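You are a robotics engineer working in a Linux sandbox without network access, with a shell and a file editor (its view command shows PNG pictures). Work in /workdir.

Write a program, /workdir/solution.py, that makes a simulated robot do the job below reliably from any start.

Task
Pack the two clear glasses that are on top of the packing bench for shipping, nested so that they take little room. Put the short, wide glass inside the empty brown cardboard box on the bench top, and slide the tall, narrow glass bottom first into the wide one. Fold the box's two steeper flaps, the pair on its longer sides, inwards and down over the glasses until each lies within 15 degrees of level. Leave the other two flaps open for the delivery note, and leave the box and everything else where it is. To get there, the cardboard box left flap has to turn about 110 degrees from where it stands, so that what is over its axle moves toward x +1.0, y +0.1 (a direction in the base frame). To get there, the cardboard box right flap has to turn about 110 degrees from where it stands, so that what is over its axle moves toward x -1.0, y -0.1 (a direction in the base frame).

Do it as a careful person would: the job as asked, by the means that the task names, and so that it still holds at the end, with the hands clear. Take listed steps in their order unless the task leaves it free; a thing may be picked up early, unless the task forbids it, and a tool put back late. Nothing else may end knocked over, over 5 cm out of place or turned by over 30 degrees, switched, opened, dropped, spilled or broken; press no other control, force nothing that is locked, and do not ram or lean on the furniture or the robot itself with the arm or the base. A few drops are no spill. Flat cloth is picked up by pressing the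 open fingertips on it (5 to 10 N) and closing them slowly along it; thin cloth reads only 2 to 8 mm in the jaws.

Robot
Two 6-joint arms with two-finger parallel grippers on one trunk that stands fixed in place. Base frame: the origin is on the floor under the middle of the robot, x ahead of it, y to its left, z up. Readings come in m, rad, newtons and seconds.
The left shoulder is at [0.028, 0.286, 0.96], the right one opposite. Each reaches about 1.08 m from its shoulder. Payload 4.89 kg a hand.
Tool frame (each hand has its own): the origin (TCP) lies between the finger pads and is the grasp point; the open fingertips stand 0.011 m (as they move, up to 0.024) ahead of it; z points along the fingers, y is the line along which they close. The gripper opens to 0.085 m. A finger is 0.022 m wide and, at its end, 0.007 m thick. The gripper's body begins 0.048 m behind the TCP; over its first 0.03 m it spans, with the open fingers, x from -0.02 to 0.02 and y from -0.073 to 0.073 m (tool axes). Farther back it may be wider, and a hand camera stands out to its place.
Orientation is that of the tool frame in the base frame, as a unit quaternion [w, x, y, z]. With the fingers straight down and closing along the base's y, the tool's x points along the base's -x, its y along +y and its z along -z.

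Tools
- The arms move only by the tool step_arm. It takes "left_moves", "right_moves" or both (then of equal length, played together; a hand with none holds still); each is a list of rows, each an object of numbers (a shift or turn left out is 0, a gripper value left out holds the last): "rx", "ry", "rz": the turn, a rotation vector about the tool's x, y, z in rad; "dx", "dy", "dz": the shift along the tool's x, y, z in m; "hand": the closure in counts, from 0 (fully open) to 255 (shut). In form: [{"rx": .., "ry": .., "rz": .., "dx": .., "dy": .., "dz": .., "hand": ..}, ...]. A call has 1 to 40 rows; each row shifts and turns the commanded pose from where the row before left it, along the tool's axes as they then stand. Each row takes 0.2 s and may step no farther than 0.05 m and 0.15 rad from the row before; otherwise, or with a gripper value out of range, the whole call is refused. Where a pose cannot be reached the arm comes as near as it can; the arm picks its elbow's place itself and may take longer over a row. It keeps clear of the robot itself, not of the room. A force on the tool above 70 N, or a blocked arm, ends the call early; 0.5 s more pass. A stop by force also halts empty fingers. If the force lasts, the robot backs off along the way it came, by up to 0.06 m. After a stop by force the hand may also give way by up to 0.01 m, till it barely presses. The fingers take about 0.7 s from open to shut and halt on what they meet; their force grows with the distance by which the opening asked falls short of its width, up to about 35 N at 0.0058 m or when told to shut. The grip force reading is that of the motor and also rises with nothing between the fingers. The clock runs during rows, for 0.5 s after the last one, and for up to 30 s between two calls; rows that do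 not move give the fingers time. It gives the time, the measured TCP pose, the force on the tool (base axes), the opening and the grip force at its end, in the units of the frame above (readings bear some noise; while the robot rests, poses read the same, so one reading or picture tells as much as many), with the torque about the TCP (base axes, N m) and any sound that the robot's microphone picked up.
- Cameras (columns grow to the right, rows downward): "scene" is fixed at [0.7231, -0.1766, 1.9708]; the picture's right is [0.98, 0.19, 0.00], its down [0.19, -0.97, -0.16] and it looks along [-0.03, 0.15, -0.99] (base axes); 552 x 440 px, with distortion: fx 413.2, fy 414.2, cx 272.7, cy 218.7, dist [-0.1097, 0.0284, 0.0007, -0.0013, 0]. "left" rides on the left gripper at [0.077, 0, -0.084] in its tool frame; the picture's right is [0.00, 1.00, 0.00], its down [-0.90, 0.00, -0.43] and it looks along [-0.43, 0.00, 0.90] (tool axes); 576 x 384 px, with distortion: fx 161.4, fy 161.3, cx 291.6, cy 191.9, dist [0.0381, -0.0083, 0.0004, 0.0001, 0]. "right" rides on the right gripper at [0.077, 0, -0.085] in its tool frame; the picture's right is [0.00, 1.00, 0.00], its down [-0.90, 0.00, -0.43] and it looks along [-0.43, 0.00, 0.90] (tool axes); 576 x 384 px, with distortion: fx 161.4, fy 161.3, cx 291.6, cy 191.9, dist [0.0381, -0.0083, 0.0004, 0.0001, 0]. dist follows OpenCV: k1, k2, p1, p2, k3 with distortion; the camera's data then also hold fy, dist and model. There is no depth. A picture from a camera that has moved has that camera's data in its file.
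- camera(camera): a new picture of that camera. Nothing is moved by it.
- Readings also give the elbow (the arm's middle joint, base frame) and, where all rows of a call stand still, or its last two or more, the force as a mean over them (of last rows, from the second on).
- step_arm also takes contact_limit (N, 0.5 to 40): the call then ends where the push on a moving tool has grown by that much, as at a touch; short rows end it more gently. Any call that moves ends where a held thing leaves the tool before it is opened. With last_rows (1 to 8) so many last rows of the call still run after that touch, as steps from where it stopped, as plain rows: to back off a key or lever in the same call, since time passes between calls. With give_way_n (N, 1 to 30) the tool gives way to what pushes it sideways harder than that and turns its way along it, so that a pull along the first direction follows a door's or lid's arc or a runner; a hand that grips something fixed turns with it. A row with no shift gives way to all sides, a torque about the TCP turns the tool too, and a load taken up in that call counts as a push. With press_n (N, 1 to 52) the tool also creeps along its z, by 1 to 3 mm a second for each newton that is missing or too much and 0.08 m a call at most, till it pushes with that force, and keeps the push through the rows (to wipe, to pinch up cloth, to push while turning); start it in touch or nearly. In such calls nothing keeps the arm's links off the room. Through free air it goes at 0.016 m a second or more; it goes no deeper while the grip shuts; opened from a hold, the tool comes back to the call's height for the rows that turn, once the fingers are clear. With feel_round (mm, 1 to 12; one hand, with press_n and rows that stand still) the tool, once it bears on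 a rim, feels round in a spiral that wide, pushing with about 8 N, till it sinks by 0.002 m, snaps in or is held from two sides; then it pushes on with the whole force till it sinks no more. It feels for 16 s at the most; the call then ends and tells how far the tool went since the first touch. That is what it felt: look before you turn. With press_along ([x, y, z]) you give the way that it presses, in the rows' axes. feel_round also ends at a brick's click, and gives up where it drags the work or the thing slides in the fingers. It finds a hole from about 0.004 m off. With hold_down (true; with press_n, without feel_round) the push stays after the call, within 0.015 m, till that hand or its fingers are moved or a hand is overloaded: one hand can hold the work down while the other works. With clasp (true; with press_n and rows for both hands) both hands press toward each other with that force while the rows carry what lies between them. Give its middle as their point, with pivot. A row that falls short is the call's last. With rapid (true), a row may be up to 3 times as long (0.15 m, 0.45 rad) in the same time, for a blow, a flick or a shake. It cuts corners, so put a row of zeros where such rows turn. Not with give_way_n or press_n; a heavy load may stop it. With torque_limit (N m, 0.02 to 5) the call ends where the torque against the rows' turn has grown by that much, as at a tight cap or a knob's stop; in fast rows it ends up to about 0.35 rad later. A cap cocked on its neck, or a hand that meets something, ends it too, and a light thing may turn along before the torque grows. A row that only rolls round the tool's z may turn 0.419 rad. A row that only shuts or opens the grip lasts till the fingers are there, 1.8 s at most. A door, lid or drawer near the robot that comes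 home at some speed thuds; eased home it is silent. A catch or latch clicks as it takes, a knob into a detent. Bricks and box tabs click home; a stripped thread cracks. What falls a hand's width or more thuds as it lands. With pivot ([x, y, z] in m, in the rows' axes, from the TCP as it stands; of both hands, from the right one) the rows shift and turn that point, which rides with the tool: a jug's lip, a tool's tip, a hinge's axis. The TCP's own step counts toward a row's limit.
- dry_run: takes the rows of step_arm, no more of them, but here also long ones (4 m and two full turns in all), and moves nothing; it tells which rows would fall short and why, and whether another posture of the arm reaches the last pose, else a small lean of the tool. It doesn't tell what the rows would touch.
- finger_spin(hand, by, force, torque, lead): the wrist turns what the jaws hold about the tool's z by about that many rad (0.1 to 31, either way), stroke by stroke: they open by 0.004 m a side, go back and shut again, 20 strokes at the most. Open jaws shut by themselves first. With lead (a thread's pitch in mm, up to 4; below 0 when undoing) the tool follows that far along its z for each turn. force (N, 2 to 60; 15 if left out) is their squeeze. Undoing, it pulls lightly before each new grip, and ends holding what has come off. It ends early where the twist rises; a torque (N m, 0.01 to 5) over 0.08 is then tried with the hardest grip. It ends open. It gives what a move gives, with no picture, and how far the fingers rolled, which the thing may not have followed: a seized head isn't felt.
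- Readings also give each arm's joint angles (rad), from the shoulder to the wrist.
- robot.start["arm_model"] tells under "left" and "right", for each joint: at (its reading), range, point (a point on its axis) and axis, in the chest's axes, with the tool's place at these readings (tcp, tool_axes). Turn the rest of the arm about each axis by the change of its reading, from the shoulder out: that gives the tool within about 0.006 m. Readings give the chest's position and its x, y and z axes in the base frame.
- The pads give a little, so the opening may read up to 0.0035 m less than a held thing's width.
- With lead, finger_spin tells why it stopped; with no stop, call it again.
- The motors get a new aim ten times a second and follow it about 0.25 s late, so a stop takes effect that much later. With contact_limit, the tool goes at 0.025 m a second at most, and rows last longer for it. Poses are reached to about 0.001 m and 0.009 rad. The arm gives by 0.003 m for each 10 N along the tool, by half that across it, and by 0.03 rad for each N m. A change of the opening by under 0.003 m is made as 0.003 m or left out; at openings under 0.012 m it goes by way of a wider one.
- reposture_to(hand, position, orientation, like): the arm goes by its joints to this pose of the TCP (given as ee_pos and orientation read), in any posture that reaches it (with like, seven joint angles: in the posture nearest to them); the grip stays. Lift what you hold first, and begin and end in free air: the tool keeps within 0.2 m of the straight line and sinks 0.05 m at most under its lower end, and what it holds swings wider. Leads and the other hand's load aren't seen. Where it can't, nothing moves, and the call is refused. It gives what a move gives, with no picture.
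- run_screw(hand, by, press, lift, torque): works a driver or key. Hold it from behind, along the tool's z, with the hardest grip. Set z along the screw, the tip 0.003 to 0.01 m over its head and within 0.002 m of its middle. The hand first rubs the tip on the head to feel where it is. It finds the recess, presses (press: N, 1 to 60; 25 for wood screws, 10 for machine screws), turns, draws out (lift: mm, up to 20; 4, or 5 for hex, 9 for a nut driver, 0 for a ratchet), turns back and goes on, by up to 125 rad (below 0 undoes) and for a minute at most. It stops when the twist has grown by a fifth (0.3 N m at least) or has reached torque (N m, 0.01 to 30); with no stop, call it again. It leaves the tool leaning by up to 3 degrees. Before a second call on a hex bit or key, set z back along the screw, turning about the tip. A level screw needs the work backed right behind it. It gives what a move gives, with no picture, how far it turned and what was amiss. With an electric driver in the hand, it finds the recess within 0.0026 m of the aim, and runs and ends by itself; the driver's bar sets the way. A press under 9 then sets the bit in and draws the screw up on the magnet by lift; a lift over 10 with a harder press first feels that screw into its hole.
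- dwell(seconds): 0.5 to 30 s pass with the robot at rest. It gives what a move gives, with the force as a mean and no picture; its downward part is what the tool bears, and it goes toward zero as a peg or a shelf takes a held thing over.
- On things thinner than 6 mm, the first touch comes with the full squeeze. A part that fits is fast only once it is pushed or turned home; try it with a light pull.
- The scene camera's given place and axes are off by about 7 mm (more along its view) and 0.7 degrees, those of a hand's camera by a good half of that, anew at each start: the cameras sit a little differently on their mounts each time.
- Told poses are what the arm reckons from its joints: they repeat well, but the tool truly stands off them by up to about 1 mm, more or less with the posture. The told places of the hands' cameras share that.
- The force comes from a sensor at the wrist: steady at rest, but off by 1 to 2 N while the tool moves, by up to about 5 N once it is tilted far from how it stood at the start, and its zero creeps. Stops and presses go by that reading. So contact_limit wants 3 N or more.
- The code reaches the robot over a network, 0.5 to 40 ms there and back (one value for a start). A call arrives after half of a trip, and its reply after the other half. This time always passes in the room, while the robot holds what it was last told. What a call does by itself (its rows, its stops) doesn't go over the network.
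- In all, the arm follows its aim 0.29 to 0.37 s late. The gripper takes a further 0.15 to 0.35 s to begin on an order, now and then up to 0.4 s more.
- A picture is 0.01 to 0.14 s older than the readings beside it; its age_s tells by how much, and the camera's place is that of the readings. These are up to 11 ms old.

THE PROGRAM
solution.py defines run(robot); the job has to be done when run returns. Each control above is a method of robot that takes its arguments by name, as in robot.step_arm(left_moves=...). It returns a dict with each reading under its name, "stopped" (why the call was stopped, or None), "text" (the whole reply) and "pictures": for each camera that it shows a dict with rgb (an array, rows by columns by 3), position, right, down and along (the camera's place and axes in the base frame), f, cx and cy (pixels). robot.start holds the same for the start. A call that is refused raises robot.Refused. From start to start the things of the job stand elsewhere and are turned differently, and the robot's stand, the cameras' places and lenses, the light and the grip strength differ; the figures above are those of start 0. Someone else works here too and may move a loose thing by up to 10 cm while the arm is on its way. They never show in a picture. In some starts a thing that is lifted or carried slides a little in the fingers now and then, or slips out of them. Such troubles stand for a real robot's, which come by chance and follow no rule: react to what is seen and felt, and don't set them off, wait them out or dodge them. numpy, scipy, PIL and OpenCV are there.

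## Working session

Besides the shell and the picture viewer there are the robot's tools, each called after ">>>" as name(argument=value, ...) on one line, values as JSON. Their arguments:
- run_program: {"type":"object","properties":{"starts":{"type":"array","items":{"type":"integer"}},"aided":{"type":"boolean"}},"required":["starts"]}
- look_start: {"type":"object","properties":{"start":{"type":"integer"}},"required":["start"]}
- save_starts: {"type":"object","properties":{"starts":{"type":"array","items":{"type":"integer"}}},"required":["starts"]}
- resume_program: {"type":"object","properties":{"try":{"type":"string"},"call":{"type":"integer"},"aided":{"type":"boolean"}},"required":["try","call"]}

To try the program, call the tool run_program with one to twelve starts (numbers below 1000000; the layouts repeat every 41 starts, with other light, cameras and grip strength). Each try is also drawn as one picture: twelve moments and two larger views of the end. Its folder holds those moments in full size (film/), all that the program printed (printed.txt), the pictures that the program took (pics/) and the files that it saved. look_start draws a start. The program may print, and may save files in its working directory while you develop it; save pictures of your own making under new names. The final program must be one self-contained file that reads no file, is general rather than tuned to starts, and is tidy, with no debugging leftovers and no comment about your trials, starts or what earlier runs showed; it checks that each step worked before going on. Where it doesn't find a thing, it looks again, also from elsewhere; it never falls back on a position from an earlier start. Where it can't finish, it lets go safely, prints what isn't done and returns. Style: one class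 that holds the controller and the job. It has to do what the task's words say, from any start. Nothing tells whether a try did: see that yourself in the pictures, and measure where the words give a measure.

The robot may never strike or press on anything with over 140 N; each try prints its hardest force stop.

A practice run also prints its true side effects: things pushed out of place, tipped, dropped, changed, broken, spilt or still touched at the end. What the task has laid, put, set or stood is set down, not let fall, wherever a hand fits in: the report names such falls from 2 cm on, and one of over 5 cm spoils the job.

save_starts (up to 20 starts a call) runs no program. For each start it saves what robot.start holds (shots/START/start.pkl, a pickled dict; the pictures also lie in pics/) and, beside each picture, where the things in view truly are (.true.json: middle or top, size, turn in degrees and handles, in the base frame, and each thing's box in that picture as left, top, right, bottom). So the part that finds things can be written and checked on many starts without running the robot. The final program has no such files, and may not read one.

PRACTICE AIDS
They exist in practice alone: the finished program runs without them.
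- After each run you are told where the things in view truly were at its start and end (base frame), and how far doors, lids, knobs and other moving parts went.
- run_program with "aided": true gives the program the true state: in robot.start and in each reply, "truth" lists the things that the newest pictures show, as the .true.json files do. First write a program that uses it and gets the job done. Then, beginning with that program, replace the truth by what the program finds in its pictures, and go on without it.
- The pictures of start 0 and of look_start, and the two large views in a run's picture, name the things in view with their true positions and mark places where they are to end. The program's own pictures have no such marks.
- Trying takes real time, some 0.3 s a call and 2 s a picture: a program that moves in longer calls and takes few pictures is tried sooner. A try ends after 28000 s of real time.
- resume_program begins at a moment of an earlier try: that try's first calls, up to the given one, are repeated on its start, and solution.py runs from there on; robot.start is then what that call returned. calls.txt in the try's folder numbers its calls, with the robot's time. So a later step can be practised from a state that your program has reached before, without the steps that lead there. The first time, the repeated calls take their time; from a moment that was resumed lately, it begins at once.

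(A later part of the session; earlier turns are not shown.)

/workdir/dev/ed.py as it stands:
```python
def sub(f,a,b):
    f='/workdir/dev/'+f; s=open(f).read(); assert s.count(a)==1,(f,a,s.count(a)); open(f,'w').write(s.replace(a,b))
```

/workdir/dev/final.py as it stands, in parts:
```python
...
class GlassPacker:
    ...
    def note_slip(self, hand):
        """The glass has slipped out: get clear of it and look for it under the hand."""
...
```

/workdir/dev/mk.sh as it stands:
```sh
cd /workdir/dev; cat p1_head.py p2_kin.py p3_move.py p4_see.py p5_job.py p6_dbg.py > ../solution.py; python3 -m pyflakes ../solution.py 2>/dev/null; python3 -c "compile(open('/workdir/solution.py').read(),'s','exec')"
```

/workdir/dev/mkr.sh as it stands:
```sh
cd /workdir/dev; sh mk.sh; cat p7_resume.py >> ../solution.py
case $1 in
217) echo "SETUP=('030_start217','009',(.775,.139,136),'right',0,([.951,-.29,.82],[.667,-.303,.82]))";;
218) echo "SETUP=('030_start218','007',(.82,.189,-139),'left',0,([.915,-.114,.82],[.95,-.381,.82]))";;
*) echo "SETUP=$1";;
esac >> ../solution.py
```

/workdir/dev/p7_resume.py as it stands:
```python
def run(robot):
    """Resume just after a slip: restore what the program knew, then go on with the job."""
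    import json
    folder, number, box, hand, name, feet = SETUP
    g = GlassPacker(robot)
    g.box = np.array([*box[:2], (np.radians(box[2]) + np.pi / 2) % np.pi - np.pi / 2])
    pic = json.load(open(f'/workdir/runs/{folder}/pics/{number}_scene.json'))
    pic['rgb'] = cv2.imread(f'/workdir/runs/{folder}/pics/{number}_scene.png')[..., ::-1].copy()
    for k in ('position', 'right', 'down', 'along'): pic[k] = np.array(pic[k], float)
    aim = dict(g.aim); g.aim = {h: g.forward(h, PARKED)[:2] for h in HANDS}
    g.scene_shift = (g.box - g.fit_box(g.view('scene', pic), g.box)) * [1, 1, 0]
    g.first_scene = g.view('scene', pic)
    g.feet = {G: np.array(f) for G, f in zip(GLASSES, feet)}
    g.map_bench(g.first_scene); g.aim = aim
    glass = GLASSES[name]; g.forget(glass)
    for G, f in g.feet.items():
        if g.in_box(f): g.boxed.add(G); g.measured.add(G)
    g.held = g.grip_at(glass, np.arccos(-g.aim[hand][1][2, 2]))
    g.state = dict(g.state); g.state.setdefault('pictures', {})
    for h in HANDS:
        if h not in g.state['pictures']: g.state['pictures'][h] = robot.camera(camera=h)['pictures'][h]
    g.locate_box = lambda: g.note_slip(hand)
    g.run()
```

```bash
cd /workdir/dev; python3 - <<'E'
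from ed import sub
sub('p7_resume.py','''    g.locate_box = lambda: g.note_slip(hand)
''','''    def first():
        del g.locate_glasses, g.locate_box
    g.locate_box = lambda: g.note_slip(hand)
    g.locate_glasses = first
''')
E
sh mkr.sh 217
```

```text
(no output)
```

>>> resume_program(try="030_start217", call=18, aided=true)

```text
start 217: the program ran to its end; ended at 129 s after 35 calls; force stops 0; side effects: none; picture: runs/032_start217/film.png
truly, at the start (base frame, m): tea glass middle [0.951, -0.29, 0.866], turned 85.0 degrees; cardboard box middle [0.775, 0.139, 0.906], turned 136.0 degrees; drinking glass middle [0.667, -0.303, 0.879], turned -69.0 degrees; cardboard box left flap middle [0.867, 0.051, 1.048], turned to 25.0 degrees (shut -90.0, open 60.0); cardboard box right flap middle [0.683, 0.227, 1.048], turned to 25.0 degrees (shut -90.0, open 60.0); cardboard box back flap middle [0.655, 0.013, 1.027], turned to 60.0 degrees (shut -90.0, open 60.0)
truly, at the end (base frame, m): tea glass middle [0.966, -0.358, 0.858], turned 29.0 degrees; cardboard box middle [0.775, 0.139, 0.906], turned 136.0 degrees; drinking glass middle [0.667, -0.303, 0.879], turned -69.0 degrees; cardboard box left flap middle [0.867, 0.051, 1.048], turned to 25.0 degrees (shut -90.0, open 60.0); cardboard box right flap middle [0.683, 0.227, 1.048], turned to 25.0 degrees (shut -90.0, open 60.0)
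truly, parts that move: cardboard box left flap turns from -90 (shut) to 60 (open) degrees: 25 at the start, 25 to 25 on the way, 25 at the end; cardboard box right flap turns from -90 (shut) to 60 (open) degrees: 25 at the start, 25 to 25 on the way, 25 at the end; cardboard box back flap turns from -90 (shut) to 60 (open) degrees: 60 at the start, 60 to 60 on the way, 60 at the end; hire remotes drawer slides from 0 (shut) to 312 (open) mm: 0 at the start, 0 to 0 on the way, 0 at the end; cardboard box front flap turns from -90 (shut) to 60 (open) degrees: 60 at the start, 60 to 60 on the way, 60 at the end; bag sealer arm turns from 36 (shut) to 0 (open) degrees: 36 at the start, 36 to 36 on the way, 36 at the end
DBG LOST short wide glass [ 0.89943071 -0.22510995  0.97665528]
DBG LOST sight short wide glass
Stopped because a glass can't be seen standing anywhere. Not done: packing the glasses, folding the near flap, folding the far flap, moving
```

```bash
cd /workdir/dev; sh mkr.sh 218
```

```text
(no output)
```

>>> resume_program(try="030_start218", call=41, aided=true)

```text
start 218: the program ran to its end; ended at 162 s after 30 calls; force stops 0; side effects: none; picture: runs/033_start218/film.png
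truly, at the start (base frame, m): tea glass middle [0.915, -0.114, 0.866], turned 138.0 degrees; cardboard box middle [0.82, 0.189, 0.906], turned -139.0 degrees; drinking glass middle [0.95, -0.381, 0.879], turned 151.0 degrees; cardboard box left flap middle [0.916, 0.273, 1.048], turned to 25.0 degrees (shut -90.0, open 60.0); cardboard box right flap middle [0.724, 0.105, 1.048], turned to 25.0 degrees (shut -90.0, open 60.0)
truly, at the end (base frame, m): tea glass middle [0.825, 0.019, 0.857], turned 136.0 degrees; cardboard box middle [0.84, 0.211, 0.906], turned -130.0 degrees; drinking glass middle [0.95, -0.381, 0.879], turned 151.0 degrees; cardboard box left flap middle [0.922, 0.309, 1.048], turned to 25.3 degrees (shut -90.0, open 60.0); cardboard box right flap middle [0.757, 0.112, 1.047], turned to 26.1 degrees (shut -90.0, open 60.0)
truly, parts that move: cardboard box left flap turns from -90 (shut) to 60 (open) degrees: 25 at the start, 25 to 25.3 on the way, 25.3 at the end; cardboard box right flap turns from -90 (shut) to 60 (open) degrees: 25 at the start, 25 to 26.1 on the way, 26.1 at the end; cardboard box back flap turns from -90 (shut) to 60 (open) degrees: 60 at the start, 60 to 60 on the way, 60 at the end; cardboard box front flap turns from -90 (shut) to 60 (open) degrees: 60 at the start, 60 to 60 on the way, 60 at the end; brackets drawer slides from 0 (shut) to 312 (open) mm: 0 at the start, 0 to 0 on the way, 0 at the end; hire remotes drawer slides from 0 (shut) to 312 (open) mm: 0 at the start, 0 to 0 on the way, 0 at the end; bag sealer arm turns from 36 (shut) to 0 (open) degrees: 36 at the start, 36 to 36 on the way, 36 at the end; packing tape drawer slides from 0 (shut) to 312 (open) mm: 0 at the start, 0 to 0 on the way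, 0 at the end
DBG LOST short wide glass [ 0.70561767 -0.08244822  1.05610462]
DBG LOST sight short wide glass
Stopped because a glass can't be seen standing anywhere. Not done: packing the glasses, folding the near flap, folding the far flap, moving
```

```bash
cd /workdir; cp dev/final_v030.py solution.py; for r in 032_start217 033_start218; do grep "lying\|rescue\|LOST" runs/$r/log.txt | cut -c1-130; done
```

```text
DBG LOST short wide glass [ 0.89943071 -0.22510995  0.97665528]
DBG LOST sight short wide glass
DBG    lying scene 0.29 [ 0.968  -0.3564  5.1466]
DBG rescue [-0.96  0.8 ] right -0.2503
DBG rescue [-0.96  0.8 ] right -0.2503
DBG rescue [1.57 0.5 ] right -0.0201
DBG rescue [1.57 0.5 ] right -0.0201
DBG rescue [-1.57  0.5 ] right -0.0201
DBG rescue [-1.57  0.5 ] right -0.0201
DBG rescue [2.18 0.2 ] right 0.0289
DBG   look 6 right rescue<pack
DBG    lying right 0.22 [ 0.983  -0.3451  5.1518]
DBG rescue [2.18 0.2 ] right 0.0286
DBG   look 7 right rescue<pack
DBG    lying right 0.3 [ 0.9657 -0.356   5.1152]
DBG LOST short wide glass [ 0.70561767 -0.08244822  1.05610462]
DBG LOST sight short wide glass
DBG    lying scene 0.37 [0.8771 0.4055 2.3987]
DBG rescue [-0.96  0.8 ] left 0.0106
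DBG   look 6 left rescue<pack
DBG    lying left 0.08 [0.8772 0.4249 2.1743]
```

```bash
cd /workdir; md5sum solution.py dev/final.py; ls dev; wc -l dev/p*.py; cat dev/p1_head.py
```

```text
7ed3c6ab3822017f3adeeab9b8fc170c  solution.py
7ed3c6ab3822017f3adeeab9b8fc170c  dev/final.py
a.txt
b.txt
base.py
bm.py
bx.py
cal0.pkl
cal1.pkl
chk.py
cl.py
cl2.py
cmp.py
data.py
e1.py
e2.py
ed.py
ex1.py
ex2.py
ex3.py
ex4.py
ex5.py
ex6.py
fin.sh
final.py
final_v024.py
final_v026.py
final_v030.py
flap.pkl
flap0.pkl
flap1.pkl
h.pkl
h0.pkl
h1.pkl
held.pkl
inbox.py
ly0.py
ly1.py
ly2.py
ly3.py
ly4.py
lyd.py
mk.sh
mkr.sh
nudge.py
offl.py
old
ov.py
p1_head.py
p2_kin.py
p3_move.py
p4_see.py
p5_job.py
p6_dbg.py
p7_resume.py
pf.py
q1.py
q2.py
rep.py
rp.py
rp35.py
seq.py
sl.py
study.py
study2.py
sw.py
sw2.py
sw3.py
sw4.py
sw5.py
swf.py
swf_rep.py
t1.py
t2.py
t3.py
t4.py
t5.py
t6.py
tv.pkl
tv.py
tv2.py
tv3.py
v0.py
v1.py
v2.py
v2b.py
v3.py
v4.py
v5.py
v6.py
v7.py
v8.py
v9.py
w1.py
w2.py
w3.py
w4.py
w5.py
w6.py
w7.py
w8.py
  115 dev/p1_head.py
  394 dev/p2_kin.py
  101 dev/p3_move.py
  476 dev/p4_see.py
  232 dev/p5_job.py
   20 dev/p6_dbg.py
   28 dev/p7_resume.py
   22 dev/pf.py
 1388 total
"""Pack two glasses, nested, into the cardboard box and fold its two steep flaps."""

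from collections import namedtuple
from contextlib import suppress
from itertools import chain

import cv2
import numpy as np
from scipy import ndimage
from scipy.spatial.transform import Rotation

UP = np.array([0.0, 0.0, 1.0])
HANDS = ("right", "left")

# The right arm (the left one is its mirror image); lengths in m, joints in rad.
ARM_BASE = np.array([0.06, -0.42, 0.96])
UPPER_ARM, FOREARM, WRIST_OFFSET, WRIST_LINK, TOOL_LENGTH = 0.425, 0.392, 0.134, 0.1, 0.242
MIRROR = {"right": np.array([1.0, 1.0, 1.0]), "left": np.array([1.0, -1.0, 1.0])}
JOINT_LOW = np.array([-1.3, -1.0, 0.0, 0.0, 0.3, -3.05])
JOINT_HIGH = np.array([1.3, 1.9, 2.6, 4.2, 2.84, 3.05])
PARKED = np.array([-0.85, -0.35, 1.6, 1.25, 1.57, 0.0])
OPEN, SHUT, OPEN_GAP = 0, 255, 0.085
TOUCH = 4  # the force in N that counts as a touch
# Balls fill the hand and the arm: how many are in the shut pads and fingers, and the arm's radii.
PAD_BALLS, FINGER_BALLS = 14, 26
FOREARM_RADIUS = 0.056
ARM_RADII = np.r_[np.full(6, FOREARM_RADIUS), 0.043, 0.048, np.full(5, 0.041)]

# A hand's camera in tool axes, as designed, and a picture with its camera's pose and lens.
CAMERA_PLACE = np.array([0.077, 0.0, -0.085])
CAMERA_AXES = Rotation.from_rotvec([-0.3488, -0.3493, 1.5425]).as_matrix()
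View = namedtuple("View", "camera position axes lens shade edges lines")
# The least scores of an outline: where the thing is expected, and where it may be anywhere.
BOX_SEEN = 0.45
GLASS_SEEN, GLASS_FOUND, GLASS_PLAIN = 0.4, 0.5, 0.62
LYING_SEEN, LYING_FOUND = 0.2, 0.26
# Where to look from: the hand, its x and y from the box, and its camera's heading.
VANTAGES = (("right", -0.13, -0.2, 0.9), ("right", -0.1, -0.45, 0.3), ("right", -0.08, 0, -0.1),
            ("left", -0.08, 0, 0.2), ("left", -0.13, 0.2, -0.9), ("left", -0.1, 0.4, -0.3))
VANTAGE_HEIGHT, VANTAGE_TILT = 1.2, 0.65

# The room.
BENCH_TOP, CLUTTER_TOP, WALL_X = 0.82, 0.93, 1.2
BENCH_MIDDLE, BENCH_SPAN = np.array([0.85, 0.0, BENCH_TOP]), (0.28, 0.58)
SHELF_CORNER = (0.97, 1.40)  # x and z of its lower front edge
BENCH_TOOLS_CORNER = (0.93, 0.42, 1.07)  # they stand beyond this x and y, up to this z

# The box: u runs across the hinges of the steep flaps, v along them.
HALF_U, HALF_V, BOX_TOP, BOX_FLOOR = 0.102, 0.122, 0.993, 0.826
FLAP_LENGTH, FLAP_HALF_WIDTH = 0.122, 0.116
STEEP, SHALLOW, FOLDED, FOLDED_ENOUGH = np.radians([25.0, 60.0, -87.0, -77.0])
SIDES = (-1, 1)

# The heel is the radius and height of the ring that shows round a glass's thick bottom.
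Glass = namedtuple("Glass", "name radius rim height heel pad_depth")
WIDE = Glass("short wide glass", 0.0395, 0.0384, 0.092, (0.034, 0.007), 0.015)
TALL = Glass("tall narrow glass", 0.0320, 0.0299, 0.118, (0.031, 0.014), 0.013)
GLASSES = (WIDE, TALL)
NESTED_RISE, NESTED_OFFSET = 0.012, 0.014

# How a glass sits in the hand: the fingers' tilt when it is upright, and its foot in tool axes.
Grip = namedtuple("Grip", "glass tilt foot")
TILTS = np.radians([-55, -40, -25, *range(-10, 56, 5)])
NESTING_TILTS = np.radians(np.arange(0, 36, 5))
LOW_CAMERA = np.radians(-15)  # tilted beyond this, the hand fits under a flap but sees poorly
# Grips for a lying glass, as tilt and share of its height. Only the first can stand it up.
LYING_GRIPS = ((-0.96, 0.8), (1.57, 0.5), (-1.57, 0.5), (2.18, 0.2))
HEADINGS = np.radians(np.arange(-180, 180, 7.5))
HOVER = 0.048
AMPLE, ROOMY, TIGHT = 0.024, 0.016, 0.003


def unit(vectors):
    return vectors / np.linalg.norm(vectors, axis=-1, keepdims=True)


def dot(a, b):
    return (a * b).sum(-1)


def vec(*parts):
    return np.stack(np.broadcast_arrays(*parts), -1)


def turned(rotations, vectors):
    return np.einsum("...ij,...j->...i", rotations, vectors)


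def beyond(*excesses):
    """Distance to a block, from how far a point lies outside it along each axis."""
    return np.sqrt(sum(np.maximum(excess, 0) ** 2 for excess in excesses))


def grid(*axes):
    return np.stack(np.meshgrid(*axes, indexing="ij"), -1).reshape(-1, len(axes))


class GlassPacker:
    """Controller and job: sees the bench, plans both arms round the box, and packs it."""

    def __init__(self, robot):
        self.robot = robot
        self.state = robot.start
        self.random = np.random.default_rng(0)
        self.aim = {hand: self.measured_pose(hand) for hand in HANDS}
        self.mount = {hand: CAMERA_PLACE for hand in HANDS}
        self.pad_edges = {hand: [] for hand in HANDS}
        self.scene_shift = np.zeros(3)
        self.box = None
        self.flaps = {side: STEEP for side in SIDES}
        self.first_scene = self.spots = None
        self.feet = {}
        self.measured, self.boxed = set(), set()
        self.held = self.held_pose = None
```

```bash
cd /workdir; cat dev/p4_see.py
```

```text
    # ---------------------------------------------------------------- pictures

    @staticmethod
    def contours(shade):
        """A picture's edges and its thin dark lines, as vectors at twice their normal's angle."""
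        def slope(image, sigma, x, y):
            return ndimage.gaussian_filter(image, (sigma, sigma, 0), (y, x, 0), mode="nearest")

        x, y = slope(shade, 1.0, 1, 0), slope(shade, 1.0, 0, 1)
        tensor = cv2.GaussianBlur(vec(x * x - y * y, 2 * x * y, x * x + y * y).mean(2), (0, 0), 0.7)
        contrast = np.sqrt(tensor[..., 2:]) + 1e-6
        edges = tensor[..., :2] / (contrast * (contrast + 0.02))

        grey = shade.mean(-1, keepdims=True)
        x, y, xx, yy, xy = (slope(grey, 1.2, *order)
                            for order in ((1, 0), (0, 1), (2, 0), (0, 2), (1, 1)))
        spread = np.hypot(xx - yy, 2 * xy) + 1e-9
        depth = np.maximum(xx + yy + spread - np.hypot(x, y), 0) / 2
        return edges, np.dstack([xx - yy, 2 * xy]) * depth / ((depth + 0.012) * spread)

    def view(self, camera, picture):
        """A picture made ready for fitting outlines to it, from the camera's corrected place."""
        shade = np.log(picture["rgb"].astype(np.float32) + 12)
        lens = tuple(map(float, (picture["f"], picture["fy"], picture["cx"], picture["cy"],
                                 *picture["dist"][:4])))
        view = View(camera, CAMERA_PLACE, CAMERA_AXES, lens, shade, *self.contours(shade))
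        if camera == "scene":
            return view._replace(position=picture["position"] + self.scene_shift,
                                 axes=vec(picture["right"], picture["down"], picture["along"]))
        if self.gap(camera) > OPEN_GAP - 0.001:
            self.calibrate(view)
        position, axes = self.measured_pose(camera)
        return view._replace(position=position + axes @ self.mount[camera], axes=axes @ CAMERA_AXES)

    def look(self, camera):
        return self.view(camera, self.robot.camera(camera=camera)["pictures"][camera])

    @staticmethod
    def project(view, points):
        local = (points - view.position).astype(np.float32) @ view.axes.astype(np.float32)
        depth = np.maximum(local[..., 2], 1e-3)
        x, y = local[..., 0] / depth, local[..., 1] / depth
        fx, fy, cx, cy, k1, k2, p1, p2 = view.lens
        square = np.minimum(x * x + y * y, 5)
        gain = 1 + square * (k1 + k2 * square) + 2 * (p1 * y + p2 * x).clip(-0.01, 0.01)
        return fx * (x * gain + p2 * square) + cx, fy * (y * gain + p1 * square) + cy

    def match(self, view, field, curves):
        """How well a contour in the picture runs along each segment of the curves (-1 to 1)."""
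        x, y = self.project(view, curves)
        dx, dy = np.diff(x), np.diff(y)
        middles = vec(x[..., 1:] - dx / 2, y[..., 1:] - dy / 2).reshape(len(curves), -1, 2)
        found = cv2.remap(field, middles, None, cv2.INTER_LINEAR).reshape(*dx.shape, 2)
        return ((found[..., 0] * (dy * dy - dx * dx) - 2 * found[..., 1] * dx * dy)
                / (dx * dx + dy * dy + 1e-6))

    def fit(self, score, field, blur, candidates, spread):
        """The best candidate and its score: sifted on the blurred field, refined on the sharp."""
        soft = cv2.GaussianBlur(field, (0, 0), blur)
        scores = np.concatenate([score(soft, candidates[first:first + 4000])
                                 for first in range(0, len(candidates), 4000)])
        best, cost = self.search(lambda trials: -score(field, trials),
                                 candidates[np.argsort(-scores)[:30]], spread, count=120)
        return best, -cost

    def calibrate(self, view):
        """Find where a hand's camera sits on its mount from the outlines of the open pads."""
        x, y, back, tip = 0.0108, 0.0427, -0.027, 0.0086
        side = np.array([(x, y + 0.006, back), (x, y, back), (x, y, tip), (-x, y, tip),
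                         (-x, y, back)])
        front = np.array([(x, y, tip), (x, y + 0.006, tip), (x, y + 0.006, back)])
        edges = np.concatenate([np.linspace(line[:-1], line[1:], 9, axis=1)
                                for line in (side, front)])
        edges = np.concatenate([edges, edges * [1, -1, 1]])

        def score(field, shifts):
            return self.match(view, field, edges - shifts[:, None, None]).mean((1, 2))

        self.pad_edges[view.camera].append(view.edges)
        shift, _ = self.fit(score, np.mean(self.pad_edges[view.camera], 0), 1.5,
                            grid(*[np.linspace(-0.014, 0.014, 21)] * 3), 0.001)
        self.mount[view.camera] = CAMERA_PLACE + shift

    def visible(self, view, points, boards):
        """Which points are in the picture, behind none of the boards, the arms and their load."""
        x, y = self.project(view, points)
        height, width = view.shade.shape[:2]
        shown = (x > 1) & (x < width - 2) & (y > 1) & (y < height - 2)
        rays = points - view.position
        lengths = np.linalg.norm(rays, axis=-1)
        for corner, corner_a, corner_b in boards[:, [0, 1, 3]]:
            a, b = corner_a - corner, corner_b - corner
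            share = (corner - view.position) @ np.cross(a, b) / (rays @ np.cross(a, b) + 1e-12)
            hit = view.position + share[..., None] * rays - corner
            within = (np.abs(vec(hit @ a / (a @ a), hit @ b / (b @ b)) - 0.5) < 0.5).all(-1)
            shown &= ~(within & (share > 0) & ((1 - share) * lengths > 0.008))
        for hand in HANDS:
            joints = self.inverse(hand, *self.aim[hand])[0]
            balls = self.tool_balls(self.gap(hand), self.held)
            centres, radii = self.arm_balls(hand, joints, balls)
            centres = centres - view.position
            along = unit(rays) @ centres.T
            shown &= ~((along > 0.04) & (along < lengths[..., None])
                       & (dot(centres, centres) - along ** 2 < radii ** 2)).any(-1)
        return shown

    # ---------------------------------------------------------------- seeing the box

    @staticmethod
    def board(out, hinge, half_width, angle, length):
        """Corners, in the box's axes, of a board that leans outward by an angle from a hinge."""
        along = half_width * np.cross(UP, out)
        tip = hinge + length * (np.sin(angle) * out + np.cos(angle) * UP)
        return np.array([hinge - along, tip - along, tip + along, hinge + along])

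    def flap_board(self, side, angle):
        out = vec(side, 0, 0)
        return self.board(out, HALF_U * out + BOX_TOP * UP, FLAP_HALF_WIDTH, angle, FLAP_LENGTH)

    def boards(self):
        """The steep flaps, the shallow flaps and the four walls."""
        shallow = [self.board(out, HALF_V * out + (BOX_TOP + 0.004) * UP, HALF_U - 0.0015, SHALLOW,
                              FLAP_LENGTH) for out in vec(0, SIDES, 0)]
        walls = [self.board(out, reach * out + BOX_TOP * UP, width, np.pi, BOX_TOP - BENCH_TOP)
                 for outs, reach, width in ((vec(SIDES, 0, 0), HALF_U, HALF_V),
                                            (vec(0, SIDES, 0), HALF_V, HALF_U)) for out in outs]
        steep = [self.flap_board(side, self.flaps[side]) for side in SIDES]
        return np.array(steep + shallow + walls)

    @staticmethod
    def outlines(boards, steps):
        """Points along each board's edges; the hinge comes last."""
        return np.linspace(boards, np.roll(boards, -1, -2), steps + 1, axis=-2)

    @staticmethod
    def middles(curves):
        return (curves[..., 1:, :] + curves[..., :-1, :]) / 2

    def placed(self, boxes, points):
        """Points given in the box's axes, in the base frame for each pose of the box."""
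        across, along = self.box_axes(boxes)
        axes = np.stack(np.broadcast_arrays(across, along, UP), -2)
        moved = points.reshape(-1, 3) @ axes + (boxes * [1, 1, 0])[..., None, :]
        return moved.reshape(*boxes.shape[:-1], *points.shape)

    def find_box(self, view, middle, span):
        """The pose of the box, within a span of the middle, that fits its flaps' outlines best."""
        edges = self.outlines(self.boards()[:4], 4)
        steps = (np.arange(-reach, reach, 0.0125) for reach in span)
        poses = middle + grid(*steps, np.radians(np.arange(-90, 90, 5)))

        def score(field, boxes):
            return self.match(view, field, self.placed(boxes, edges)).mean((1, 2, 3))

        blur = 0.0042 * view.lens[0] / max(view.position[2] - BOX_TOP, 0.1)
        return self.fit(score, view.edges, blur, poses, np.array([0.008, 0.008, 0.05]))[0]

    def fit_box(self, view, guess):
        """A pose of the box refined by all its edges in view, or None if they don't bear it out."""
        boards = self.boards()
        edges = self.outlines(boards, 8)
        edges = np.concatenate([*edges[:4], *edges[4:6, :3], edges[6:, 1]])
        points = self.placed(guess, self.middles(edges))
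        shown = self.visible(view, points, self.placed(guess, boards))
        if shown.sum() < 80:
            return None

        def score(field, boxes):
            return self.match(view, field, self.placed(boxes, edges))[:, shown].mean(-1)

        near = grid(*[np.linspace(-0.028, 0.028, 15)] * 2, np.linspace(-0.06, 0.06, 5))
        box, value = self.fit(score, view.edges, 1.5, guess + near, np.array([0.003, 0.003, 0.02]))
        print('DBG    box', view.camera, shown.sum(), round(value, 2), box.round(4))
        return box if value > BOX_SEEN else None

    def flap_angle(self, side, views):
        """The angle at which a steep flap shows its outline and, within it, plain cardboard."""
        angles = np.radians(np.arange(-93, 66, 1.0))
        boards = self.placed(self.box, np.array([self.flap_board(side, angle) for angle in angles]))
        edges = self.outlines(boards, 10)[:, :3]
        shares = grid(np.linspace(0.1, 0.9, 13), np.linspace(0.1, 0.9, 7))
        face = boards[:, :1] + shares @ (boards[:, [1, 3]] - boards[:, :1])
        others = np.delete(self.placed(self.box, self.boards()), SIDES.index(side), 0)
        outline, outline_count, marks, face_count = 0, 10, 0, 1
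        for view in views:
            shown = self.visible(view, self.middles(edges), others)
            bare = self.visible(view, face, others)
            soft = cv2.GaussianBlur(view.edges, (0, 0), 1.2)
            outline += (self.match(view, soft, edges) * shown).sum((1, 2))
            images = view.shade.mean(-1), np.linalg.norm(view.edges, axis=-1)
            shade, contrast = (cv2.remap(image, *self.project(view, face), cv2.INTER_LINEAR)
                               for image in images)
            usual = (shade * bare).sum(1) / np.maximum(bare.sum(1), 1)
            marks += ((np.abs(shade - usual[:, None]) + contrast) * bare).sum(1)
            outline_count += shown.sum((1, 2))
            face_count += bare.sum(1)
        return angles[(outline / outline_count - marks / face_count).argmax()]

    # ---------------------------------------------------------------- seeing the glasses

    @staticmethod
    def ring(radius, height, steps=48):
        angles = np.linspace(0, 2 * np.pi, steps + 1)
        return vec(radius * np.cos(angles), radius * np.sin(angles), height)

    def in_box(self, points):
        u, v, _ = self.box_coordinates(points)
        return (np.abs(u) < HALF_U) & (np.abs(v) < HALF_V)

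    def standing(self, glass, places):
        """The glass's foot points at these places: on the bench, in the box, or nested."""
        feet = vec(places[..., 0], places[..., 1], BENCH_TOP)
        feet[..., 2] = np.where(self.in_box(feet), BOX_FLOOR, BENCH_TOP)
        if glass is TALL and WIDE in self.feet:
            nested = np.linalg.norm((feet - self.feet[WIDE])[..., :2], axis=-1) < WIDE.radius
            feet[..., 2] += NESTED_RISE * (nested & self.in_box(feet))
        return feet

    def find_glass(self, view, glass, middle, span):
        """The foot point, within a span of the middle, whose rim fits best, and its score.

        A rim is mostly a dark line against the bench, and mostly an edge in the dim box.
        """
        rim = self.ring(glass.rim, glass.height)
        pixel = np.linalg.norm(middle + glass.height * UP - view.position) / view.lens[0]
        steps = (np.arange(-reach, reach, min(1.6 * pixel, 0.004)) for reach in span)
        feet = self.standing(glass, middle[:2] + grid(*steps))
        if glass not in self.boxed:
            feet = feet[~self.in_box(feet)]
        for other, foot in self.feet.items():
            if other is not glass:
                apart = np.linalg.norm((feet - foot)[:, :2], axis=-1)
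                feet = feet[(apart > 0.05) | (apart < NESTED_OFFSET) & self.in_box(foot)]
        if len(feet) == 0:
            return middle, 0

        def score(field, trials):
            rims, share = trials[:, None] + rim, np.where(self.in_box(trials), 0.7, 0.3)
            return (share * self.match(view, field[..., :2], rims).mean(-1)
                    + (1 - share) * self.match(view, field[..., 2:], rims).mean(-1))

        foot, value = self.fit(score, np.dstack([view.edges, view.lines]), 0.7, feet,
                               np.array([pixel, pixel, 0]))
        print('DBG    glass', view.camera, glass.name[:5], span[0], round(value, 2), foot.round(4))
        return foot, value

    def find_lying(self, view, glass, middle, span):
        """The x, y and mouth's heading at which a glass on its side fits best, and its score."""
        heel_radius, heel_height = glass.heel
        half = glass.height / 2
        ends = np.array([self.ring(0.83 * glass.radius, -half, 16), self.ring(glass.rim, half, 16)])
        sides = vec(np.outer(SIDES, np.linspace(heel_radius, glass.rim, 7)), 0,
                    np.linspace(heel_height - half, half, 7))

        def score(field, poses):
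            centres = vec(poses[:, 0], poses[:, 1], BENCH_TOP + glass.radius)
            along = vec(np.cos(poses[:, 2]), np.sin(poses[:, 2]), 0)
            across = unit(np.cross(along, centres - view.position))
            axes = np.stack([across, np.cross(along, across), along], 1)[:, None]
            flanks = self.match(view, field, centres[:, None, None] + sides @ axes).mean(-1)
            rings = self.match(view, field, centres[:, None, None] + ends @ axes).mean(-1)
            return 0.3 * flanks.min(-1) + 0.2 * flanks.mean(-1) + 0.5 * rings.mean(-1)

        field, spread = 0.4 * view.edges + 0.6 * view.lines, np.array([0.002, 0.002, 0.05])
        steps = (np.arange(-reach, reach, 0.005) for reach in span)
        poses = grid(*steps, np.radians(np.arange(0, 180, 9)))
        pose, _ = self.fit(score, field, 1.0, middle * [1, 1, 0] + poses, spread)
        either_way = grid(*[np.linspace(-0.008, 0.008, 9)] * 2, [0, np.pi])
        pose, value = self.fit(score, field, 0.5, pose + either_way, spread)
        print('DBG    lying', view.camera, round(value, 2), pose.round(4))
        return pose, value

    def fit_held(self, view):
        """The held glass in its hand's view: x and z of its rim's middle, and its tilt.

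        The last such pose stands unless another fits clearly better.
        """
        view = view._replace(position=self.mount[view.camera], axes=CAMERA_AXES)
        glass, tilt, foot = self.held
        rings = np.array([self.ring(glass.rim, 0), self.ring(*glass.heel) - glass.height * UP])

        def score(field, poses):
            x, z, lean = poses.T[..., None, None]
            across, aside, up = np.moveaxis(rings, -1, 0)
            points = vec(x + across * np.cos(lean) + up * np.sin(lean), aside,
                         z + across * np.sin(lean) - up * np.cos(lean))
            return (self.match(view, field[..., :2], points).mean(-1) @ [0.4, 0.2]
                    + 0.4 * self.match(view, field[..., 2:], points[:, 0]).mean(-1)
                    - 1.5 * (poses[:, 2] - tilt) ** 2)

        x, _, z = foot + glass.height * self.upright(tilt)
        near = grid(np.arange(-0.012, 0.0121, 0.0015), np.arange(-0.009, 0.027, 0.0015),
                    np.radians(np.arange(-12, 13, 3)))
        field = np.dstack([view.edges, view.lines])
        spread = np.array([0.001, 0.001, 0.03])
        pose, value = self.fit(score, field, 0.7, [x, z, tilt] + near, spread)
        print('DBG    held', round(value, 2), ((pose - [x, z, tilt]) * [1e3, 1e3, 57.3]).round(1), self.held_pose is not None and (value - score(field, self.held_pose[None])[0]).round(2))
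        if self.held_pose is None:
            return pose
        clearly_better = value > max(GLASS_SEEN, score(field, self.held_pose[None])[0] + 0.14)
        return pose if clearly_better else self.held_pose

    def map_bench(self, scene):
        """Note the spots where the bench is bare for a glass's width and more all round."""
        x, y = (np.arange(middle - reach, middle + reach, 0.01)
                for middle, reach in zip(BENCH_MIDDLE, BENCH_SPAN))
        cells = vec(x[:, None], y, BENCH_TOP)
        colour = cv2.remap(cv2.GaussianBlur(scene.shade, (0, 0), 1), *self.project(scene, cells),
                           cv2.INTER_LINEAR)
        boards = self.placed(self.box, self.boards())
        shown = self.visible(scene, cells, boards) & ~self.in_box(cells)
        to_glass = np.min([np.linalg.norm(cells - foot, axis=-1) for foot in self.feet.values()], 0)
        colour -= np.median(colour[to_glass < 0.09], 0)
        brightness = colour.mean(-1)
        tint = np.linalg.norm(colour - brightness[..., None], axis=-1)
        bare = shown & (tint < 0.09) & (brightness > -0.7) & (brightness < 0.4) | (to_glass < 0.065)
        roomy = ndimage.distance_transform_edt(np.pad(bare, 1))[1:-1, 1:-1] > 5.5
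        self.spots = np.vstack([cells[::3, ::3][roomy[::3, ::3]], *self.feet.values()])

    # ---------------------------------------------------------------- keeping track

    def tour(self):
        """Views of the bench from one place after another, the scene camera's first."""
        for hand in HANDS:
            self.park(hand)
        yield self.look("scene")
        for hand, x, y, heading in VANTAGES:
            self.make_way(hand)
            middle = BENCH_MIDDLE if self.box is None else self.box
            joints, spare = self.inverse(hand, vec(middle[0] + x, middle[1] + y, VANTAGE_HEIGHT),
                                         self.tool_axes(heading, VANTAGE_TILT))
            if self.joint_margin(joints, spare) > 0 and self.travel(hand, joints):
                yield self.look(hand)

    def locate_box(self):
        """Find the box, measure it with a hand's camera, and correct the scene camera by that."""
        in_scene = None
        for view in self.tour():
            box = None if self.box is None else self.fit_box(view, self.box)
            if box is None:
                box = self.fit_box(view, self.find_box(view, BENCH_MIDDLE * [1, 1, 0], BENCH_SPAN))
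            if box is None:
                continue
            self.box = box
            if view.camera == "scene":
                in_scene = box
                continue
            if in_scene is not None and np.linalg.norm((box - in_scene)[:2]) < 0.04:
                self.scene_shift = (box - in_scene) * [1, 1, 0]
            return
        raise RuntimeError("the box can't be seen")

    def locate_glasses(self):
        """Find the glasses whose places aren't known, the plainer one first.

        Clutter can mislead the far scene camera, so its fainter matches count only at the end.
        """
        tour = self.tour()
        scene = next(tour)
        for index, view in enumerate(chain([scene], tour, [scene])):
            while len(self.feet) < len(GLASSES):
                found = {glass: self.find_glass(view, glass, BENCH_MIDDLE, BENCH_SPAN)
                         for glass in GLASSES if glass not in self.feet}
                glass = max(found, key=lambda each: found[each][1])
                if found[glass][1] < (GLASS_PLAIN if index == 0 else GLASS_FOUND):
                    break
                self.feet[glass] = found[glass][0]
            if len(self.feet) == len(GLASSES):
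                if self.first_scene is None:
                    self.first_scene = scene
                    self.map_bench(scene)
                return
        raise RuntimeError("a glass can't be seen standing anywhere")

    def locate_fallen(self):
        """A missing glass and its pose if it seems to lie on its side, else None.

        It is faint then, so it is sought in what has darkened since the first scene picture.
        """
        scene = next(self.tour())
        edges, lines = self.contours(5 * np.minimum(scene.shade - self.first_scene.shade, 0.03))
        for glass in (each for each in GLASSES if each not in self.feet):
            lying, score = self.find_lying(scene._replace(edges=edges, lines=lines), glass,
                                           BENCH_MIDDLE, BENCH_SPAN)
            rival = self.find_glass(scene, glass, BENCH_MIDDLE, BENCH_SPAN)[1]
            if score - LYING_FOUND > max(rival - GLASS_FOUND, 0):
                return glass, lying
        return None

    def box_drift(self, box):
        """How far a corner of the box moves, at most, if the box is taken to be here instead."""
        return np.linalg.norm((box - self.box)[:2]) + 0.16 * abs(box[2] - self.box[2])

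    def track_box(self, near, scene):
        """Refine the box's pose, or find it again if it was moved; True if it changed much."""
        for view in (near, scene):
            box = self.fit_box(view, self.box)
            drift = np.inf if box is None else self.box_drift(box)
            if drift < 0.018:
                if view is near:
                    self.box = (self.box + box) / 2
                return view is near and drift > 0.008
        for view in (scene, near):
            box = self.fit_box(view, self.find_box(view, self.box, (0.12, 0.12)))
            if box is not None:
                print('DBG box moved', self.box, box)
                for glass in [each for each, foot in self.feet.items() if self.in_box(foot)]:
                    self.forget(glass)
                self.box = box
                return True
        return False

    def track_glass(self, glass, near, scene):
        """Check a standing glass, and seek it if its place is empty; True if it is elsewhere.

        Only a clear match may change the known place, and in the box only a hand's camera.
        """
        known = self.feet[glass]
        rim = known + self.ring(glass.rim, glass.height)
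        boards = self.placed(self.box, self.boards())
        views = [near] if self.in_box(known) else [near, scene]
        looks = [(view, 0.02) for view in views if self.visible(view, rim, boards).mean() > 0.6]
        if looks:
            looks += [(view, 0.12) for view in reversed(views)]
        for view, span in looks:
            foot, score = self.find_glass(view, glass, known, (span, span))
            refines = view is near and glass not in self.measured
            elsewhere = np.linalg.norm((foot - known)[:2]) > (0.01 if refines else 0.014)
            if score < (GLASS_FOUND if elsewhere else GLASS_SEEN):
                continue
            if elsewhere or refines:
                if elsewhere: print('DBG glass moved', glass.name, view.camera, known.round(3), foot.round(3))  # DBG
                self.feet[glass] = foot
                self.measured.discard(glass)
            return elsewhere
        return False

    def track_held(self, view):
        """Follow the held glass if it has slid or turned in the fingers; True if it has."""
        pose = self.fit_held(view)
        (x, z, turn), self.held_pose = pose - self.held_pose, pose
        glass, tilt, foot = self.held
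        top = foot + glass.height * self.upright(tilt) + [x, 0, z]
        self.held = Grip(glass, tilt + turn, top - glass.height * self.upright(tilt + turn))
        if x: print('DBG slid', glass.name, np.round([x * 1e3, z * 1e3, turn * 57.3], 1))  # DBG
        return np.linalg.norm(self.held.foot - foot) > 0.003

    def glance(self, hand):
        """Check on everything by a hand's camera and the scene's; True if plans are out of date."""
        near, scene = self.look(hand), self.look("scene")
        changes = [self.track_box(near, scene)]
        if not self.is_nested():
            changes += [self.track_glass(glass, near, scene) for glass in list(self.feet)]
        if self.held is not None and self.held_pose is not None:
            changes.append(self.track_held(near))
        return any(changes)

    def measure(self, hand, glass):
        """Measure a glass from just above it; False if it isn't about where it should be."""
        known = self.feet[glass]
        for _ in range(2):
            foot, score = self.find_glass(self.look(hand), glass, known, (0.02, 0.02))
            if score > GLASS_SEEN:
                self.feet[glass] = foot
                self.measured.add(glass)
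                return np.linalg.norm(foot - known) < 0.012
            self.rise(hand, 0.035)
        if not self.track_glass(glass, self.look(hand), self.look("scene")):
            print('DBG LOST sight', glass.name)
            self.forget(glass)
        return False

    def forget(self, glass):
        self.feet.pop(glass, None)
        self.measured.discard(glass)
```

```bash
cd /workdir; cat dev/p5_job.py
```

```text
    # ---------------------------------------------------------------- the job

    def holds(self, hand, glass):
        return abs(self.state[hand + "_finger_gap"] - 2 * glass.radius) < 0.006

    def is_nested(self):
        """Whether the tall glass stands in the wide one, and that in the box."""
        return (len(self.feet) == len(GLASSES) and self.in_box(self.feet[WIDE])
                and np.linalg.norm((self.feet[TALL] - self.feet[WIDE])[:2]) < NESTED_OFFSET)

    def is_packed(self, glass):
        """Whether a close look found the glass in its place; the wide one must admit the tall."""
        if glass not in self.measured or not self.in_box(self.feet[glass]):
            return False
        if glass is TALL or self.is_nested():
            return self.is_nested()
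        grips = [self.grip_at(TALL, tilt) for tilt in TILTS]
        return any(self.targets(hand, grips)[1].max() > TIGHT for hand in HANDS)

    def hover(self, hand, position, axes, look_before=None, rise=HOVER):
        """Travel to just above a tool pose; False if that didn't come off."""
        self.make_way(hand)
        return self.travel(hand, self.inverse(hand, position + rise * UP, axes)[0], look_before)

    def take(self, hand, grip, position, axes):
        """Go down to a tool pose, grip the glass there and lift it; False if it wasn't gripped."""
        line_up = np.linspace(self.aim[hand][0], position + HOVER * UP, 4)[[1, 2, 3, 3]]
        if (self.send(hand, [(point, axes) for point in line_up])
                and self.slide(hand, position, 0.005, contact_limit=TOUCH)):
            self.set_fingers(hand, SHUT)
        if not self.holds(hand, grip.glass):
            self.let_go(hand)
            return False
        self.held, self.held_pose = grip, None
        if grip.glass in self.feet and grip.tilt > LOW_CAMERA:
            self.held_pose = self.fit_held(self.look(hand))
        self.forget(grip.glass)
        self.rise(hand, HOVER)
        return True

    def let_go(self, hand):
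        self.held = None
        self.set_fingers(hand, OPEN)
        self.rise(hand, HOVER)

    def set_down(self, hand):
        """Lower the held glass right where it is, till it touches, and let go of it."""
        if self.holds(hand, self.held.glass):
            self.slide(hand, self.aim[hand][0] - 0.4 * UP, 0.004, contact_limit=TOUCH)
        self.let_go(hand)

    def destination(self, hand, spot):
        """Foot point and heading for the held glass: in the box, or on the bench near a spot."""
        glass = self.held.glass
        if spot is None and (glass is WIDE or WIDE in self.feet and self.in_box(self.feet[WIDE])):
            feet, margins, headings = self.targets(hand, [self.held])
            if margins.max() > 0:
                print('DBG  destination', margins.max().round(4), np.round(self.box_coordinates(feet[margins.argmax()]), 3))
                return feet[margins.argmax()], headings[margins.argmax(), 0]
        spots = self.free_spots(glass)
        margins, headings = self.stances(hand, [self.held], spots)
        way = np.linalg.norm(spots - (self.aim[hand][0] if spot is None else spot), axis=1)
        best = (np.minimum(margins[:, 0], ROOMY) - 0.03 * way).argmax()
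        print('DBG  relay spot', spots[best], margins[best].round(4))
        return spots[best], headings[best, 0]

    def lower(self, hand, position, leeway):
        """Feel the way down to a tool position; True if the load comes to rest about there."""
        above = self.aim[hand][0]
        if self.slide(hand, position + 0.015 * UP, 0.005, contact_limit=TOUCH):
            self.slide(hand, position - 0.018 * UP, 0.002, contact_limit=TOUCH)
        height = self.aim[hand][0][2] - position[2]
        print('DBG  touch at', height)
        if -leeway / 2 < height < leeway:
            return True
        print('DBG LOST touch', height)
        self.slide(hand, above)
        return False

    def note_slip(self, hand):
        """The glass has slipped out: get clear of it and look for it under the hand."""
        position, axes = self.aim[hand]
        glass, below, self.held = self.held.glass, position + axes @ self.held.foot, None
        print('DBG LOST', glass.name, below)
        self.feet[glass] = self.standing(glass, below)
        self.rise(hand, 0.03)
        self.set_fingers(hand, OPEN)
        self.measure(hand, glass)

    def put(self, hand, spot):
        """Carry the held glass into the box, or to a spot on the bench, and set it down.

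        If it won't go into the box, it is set on the bench, to be taken afresh.
        """
        glass, misses = self.held.glass, 0
        for attempt in range(14):
            if not self.holds(hand, glass):
                return self.note_slip(hand)
            if spot is None and (misses > 1 or attempt > 8):
                spot = self.aim[hand][0]
                self.measured.clear()
            foot, heading = self.destination(hand, spot)
            position, axes = self.grip_pose(self.held, foot, heading)
            if not self.in_box(foot):
                rise, pause, leeway = HOVER, 0.1, 0.032
            elif glass is WIDE:
                rise, pause, leeway = HOVER, 0.22, 0.016
            else:
                rise, pause, leeway = self.nesting_rise(), 0.16, 0.016
            arrived = self.hover(hand, position, axes, pause, rise)
            if self.in_box(self.aim[hand][0]):
                self.boxed.add(glass)
            if not arrived or self.glance(hand):
                continue
            if self.lower(hand, position, leeway) and self.holds(hand, glass):
                self.feet[glass] = foot
                self.let_go(hand)
                self.measure(hand, glass)
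                return
            misses += 1
        self.set_down(hand)

    def lay_down(self, hand):
        """Lay the held glass on an open part of the bench, turned so that it can be stood up."""
        glass = self.held.glass
        spots = self.free_spots(glass)
        openness = (np.linalg.norm(spots[:, None] - spots, axis=-1) < 0.1).sum(1)
        spots = spots[np.argsort(-openness)[:12]]
        poses = vec(spots[:, :1], spots[:, 1:2], HEADINGS).reshape(-1, 3)
        margins = [self.stroke_margin(hand, grip, *self.lying_grip_pose(grip, poses))
                   for grip in (self.held, self.grip_at(glass, *LYING_GRIPS[0]))]
        position, axes = self.lying_grip_pose(self.held, poses[np.min(margins, 0).argmax()])
        self.hover(hand, position, axes)
        self.set_down(hand)

    def rescue(self, glass, lying):
        """Stand up a lying glass, or lay it where that can be done; False if it can't be had."""
        for index, shape in enumerate(np.repeat(LYING_GRIPS, 2, axis=0)):
            grip, expected = self.grip_at(glass, *shape), lying
            position, axes = self.lying_grip_pose(grip, lying)
            margin, hand = max((self.stroke_margin(each, grip, position[None], axes)[0], each)
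                               for each in HANDS)
            print('DBG rescue', shape, hand, margin.round(4))
            if margin < 0 or not self.hover(hand, position, axes):
                continue
            lying, score = self.find_lying(self.look(hand), glass, lying, (0.03, 0.03))
            if score < LYING_SEEN:
                return False
            x, y, turn = lying - expected
            if (np.hypot(x, y) < 0.015 and np.cos(turn) > 0.993
                    and self.take(hand, grip, *self.lying_grip_pose(grip, lying))):
                if index < 2:
                    self.put(hand, self.aim[hand][0])
                else:
                    self.lay_down(hand)
                return True
        return False

    def pack(self):
        """Put the wide glass into the box and the tall one into the wide one."""
        self.locate_glasses()
        for _ in range(20):
            if len(self.feet) < len(GLASSES):
                fallen = self.locate_fallen()
                if fallen is not None and self.rescue(*fallen):
                    continue
                self.locate_glasses()
            glass = next((each for each in GLASSES if not self.is_packed(each)), None)
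            if glass is None:
                return
            hand, grip, heading, spot = self.plan_transfer(glass)
            if (self.hover(hand, *self.grip_pose(grip, self.feet[glass], heading), 0.11)
                    and self.measure(hand, glass) and not self.is_packed(glass)
                    and self.take(hand, grip, *self.grip_pose(grip, self.feet[glass], heading))):
                self.put(hand, spot)
        raise RuntimeError("the glasses couldn't be brought to their places")

    def fold(self, side):
        """Push a steep flap in and down with the shut fingers until it is seen to lie level."""
        for _ in range(8):
            plans = {hand: self.plan_fold(hand, side) for hand in HANDS}
            merits = [min(plans[each][0], 0.02) - 0.002 * self.is_parked(each) for each in HANDS]
            hand = HANDS[np.argmax(merits)]
            margin, positions, axes = plans[hand]
            print('DBG fold', side, hand, {h: round(p[0], 4) for h, p in plans.items()})
            stroke = self.inverse(hand, positions, axes)[0]
            self.make_way(hand)
            if self.gap(hand) > 0:
                self.set_fingers(hand, SHUT)
            if margin < -TIGHT or not self.travel(hand, stroke[0], 0.1):
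                continue
            self.follow(hand, stroke, np.zeros(len(stroke)))
            self.flaps[side] = FOLDED
            self.rise(hand, 0.05)
            views = self.look(hand), self.look("scene")
            self.track_box(*views)
            self.flaps[side] = self.flap_angle(side, views)
            print('DBG flaps', {k: np.degrees(v).round(1) for k, v in self.flaps.items()})
            if self.flaps[side] < FOLDED_ENOUGH:
                return
        raise RuntimeError("a steep flap doesn't come to lie level")

    def withdraw(self):
        """Set down what a hand still holds, and get both hands clear as far as that goes."""
        for hand in HANDS:
            with suppress(RuntimeError, self.robot.Refused):
                if self.held is not None and self.holds(hand, self.held.glass):
                    self.set_down(hand)
                self.park(hand)

    def run(self):
        steps = ["packing the glasses", "folding the near flap", "folding the far flap",
                 "moving the hands clear"]
        try:
            for hand in HANDS:
                self.view(hand, self.state["pictures"][hand])
            self.locate_box()
            self.pack()
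            steps.pop(0)
            for side in sorted(SIDES, key=lambda each: each * np.cos(self.box[2])):
                self.fold(side)
                steps.pop(0)
            for hand in HANDS:
                self.park(hand)
            print("Done: the glasses are nested in the box and both steep flaps lie level.")
        except (RuntimeError, self.robot.Refused) as trouble:
            print(f"Stopped because {trouble}. Not done: {', '.join(steps)}.")
            self.withdraw()


def run(robot):
    GlassPacker(robot).run()
```

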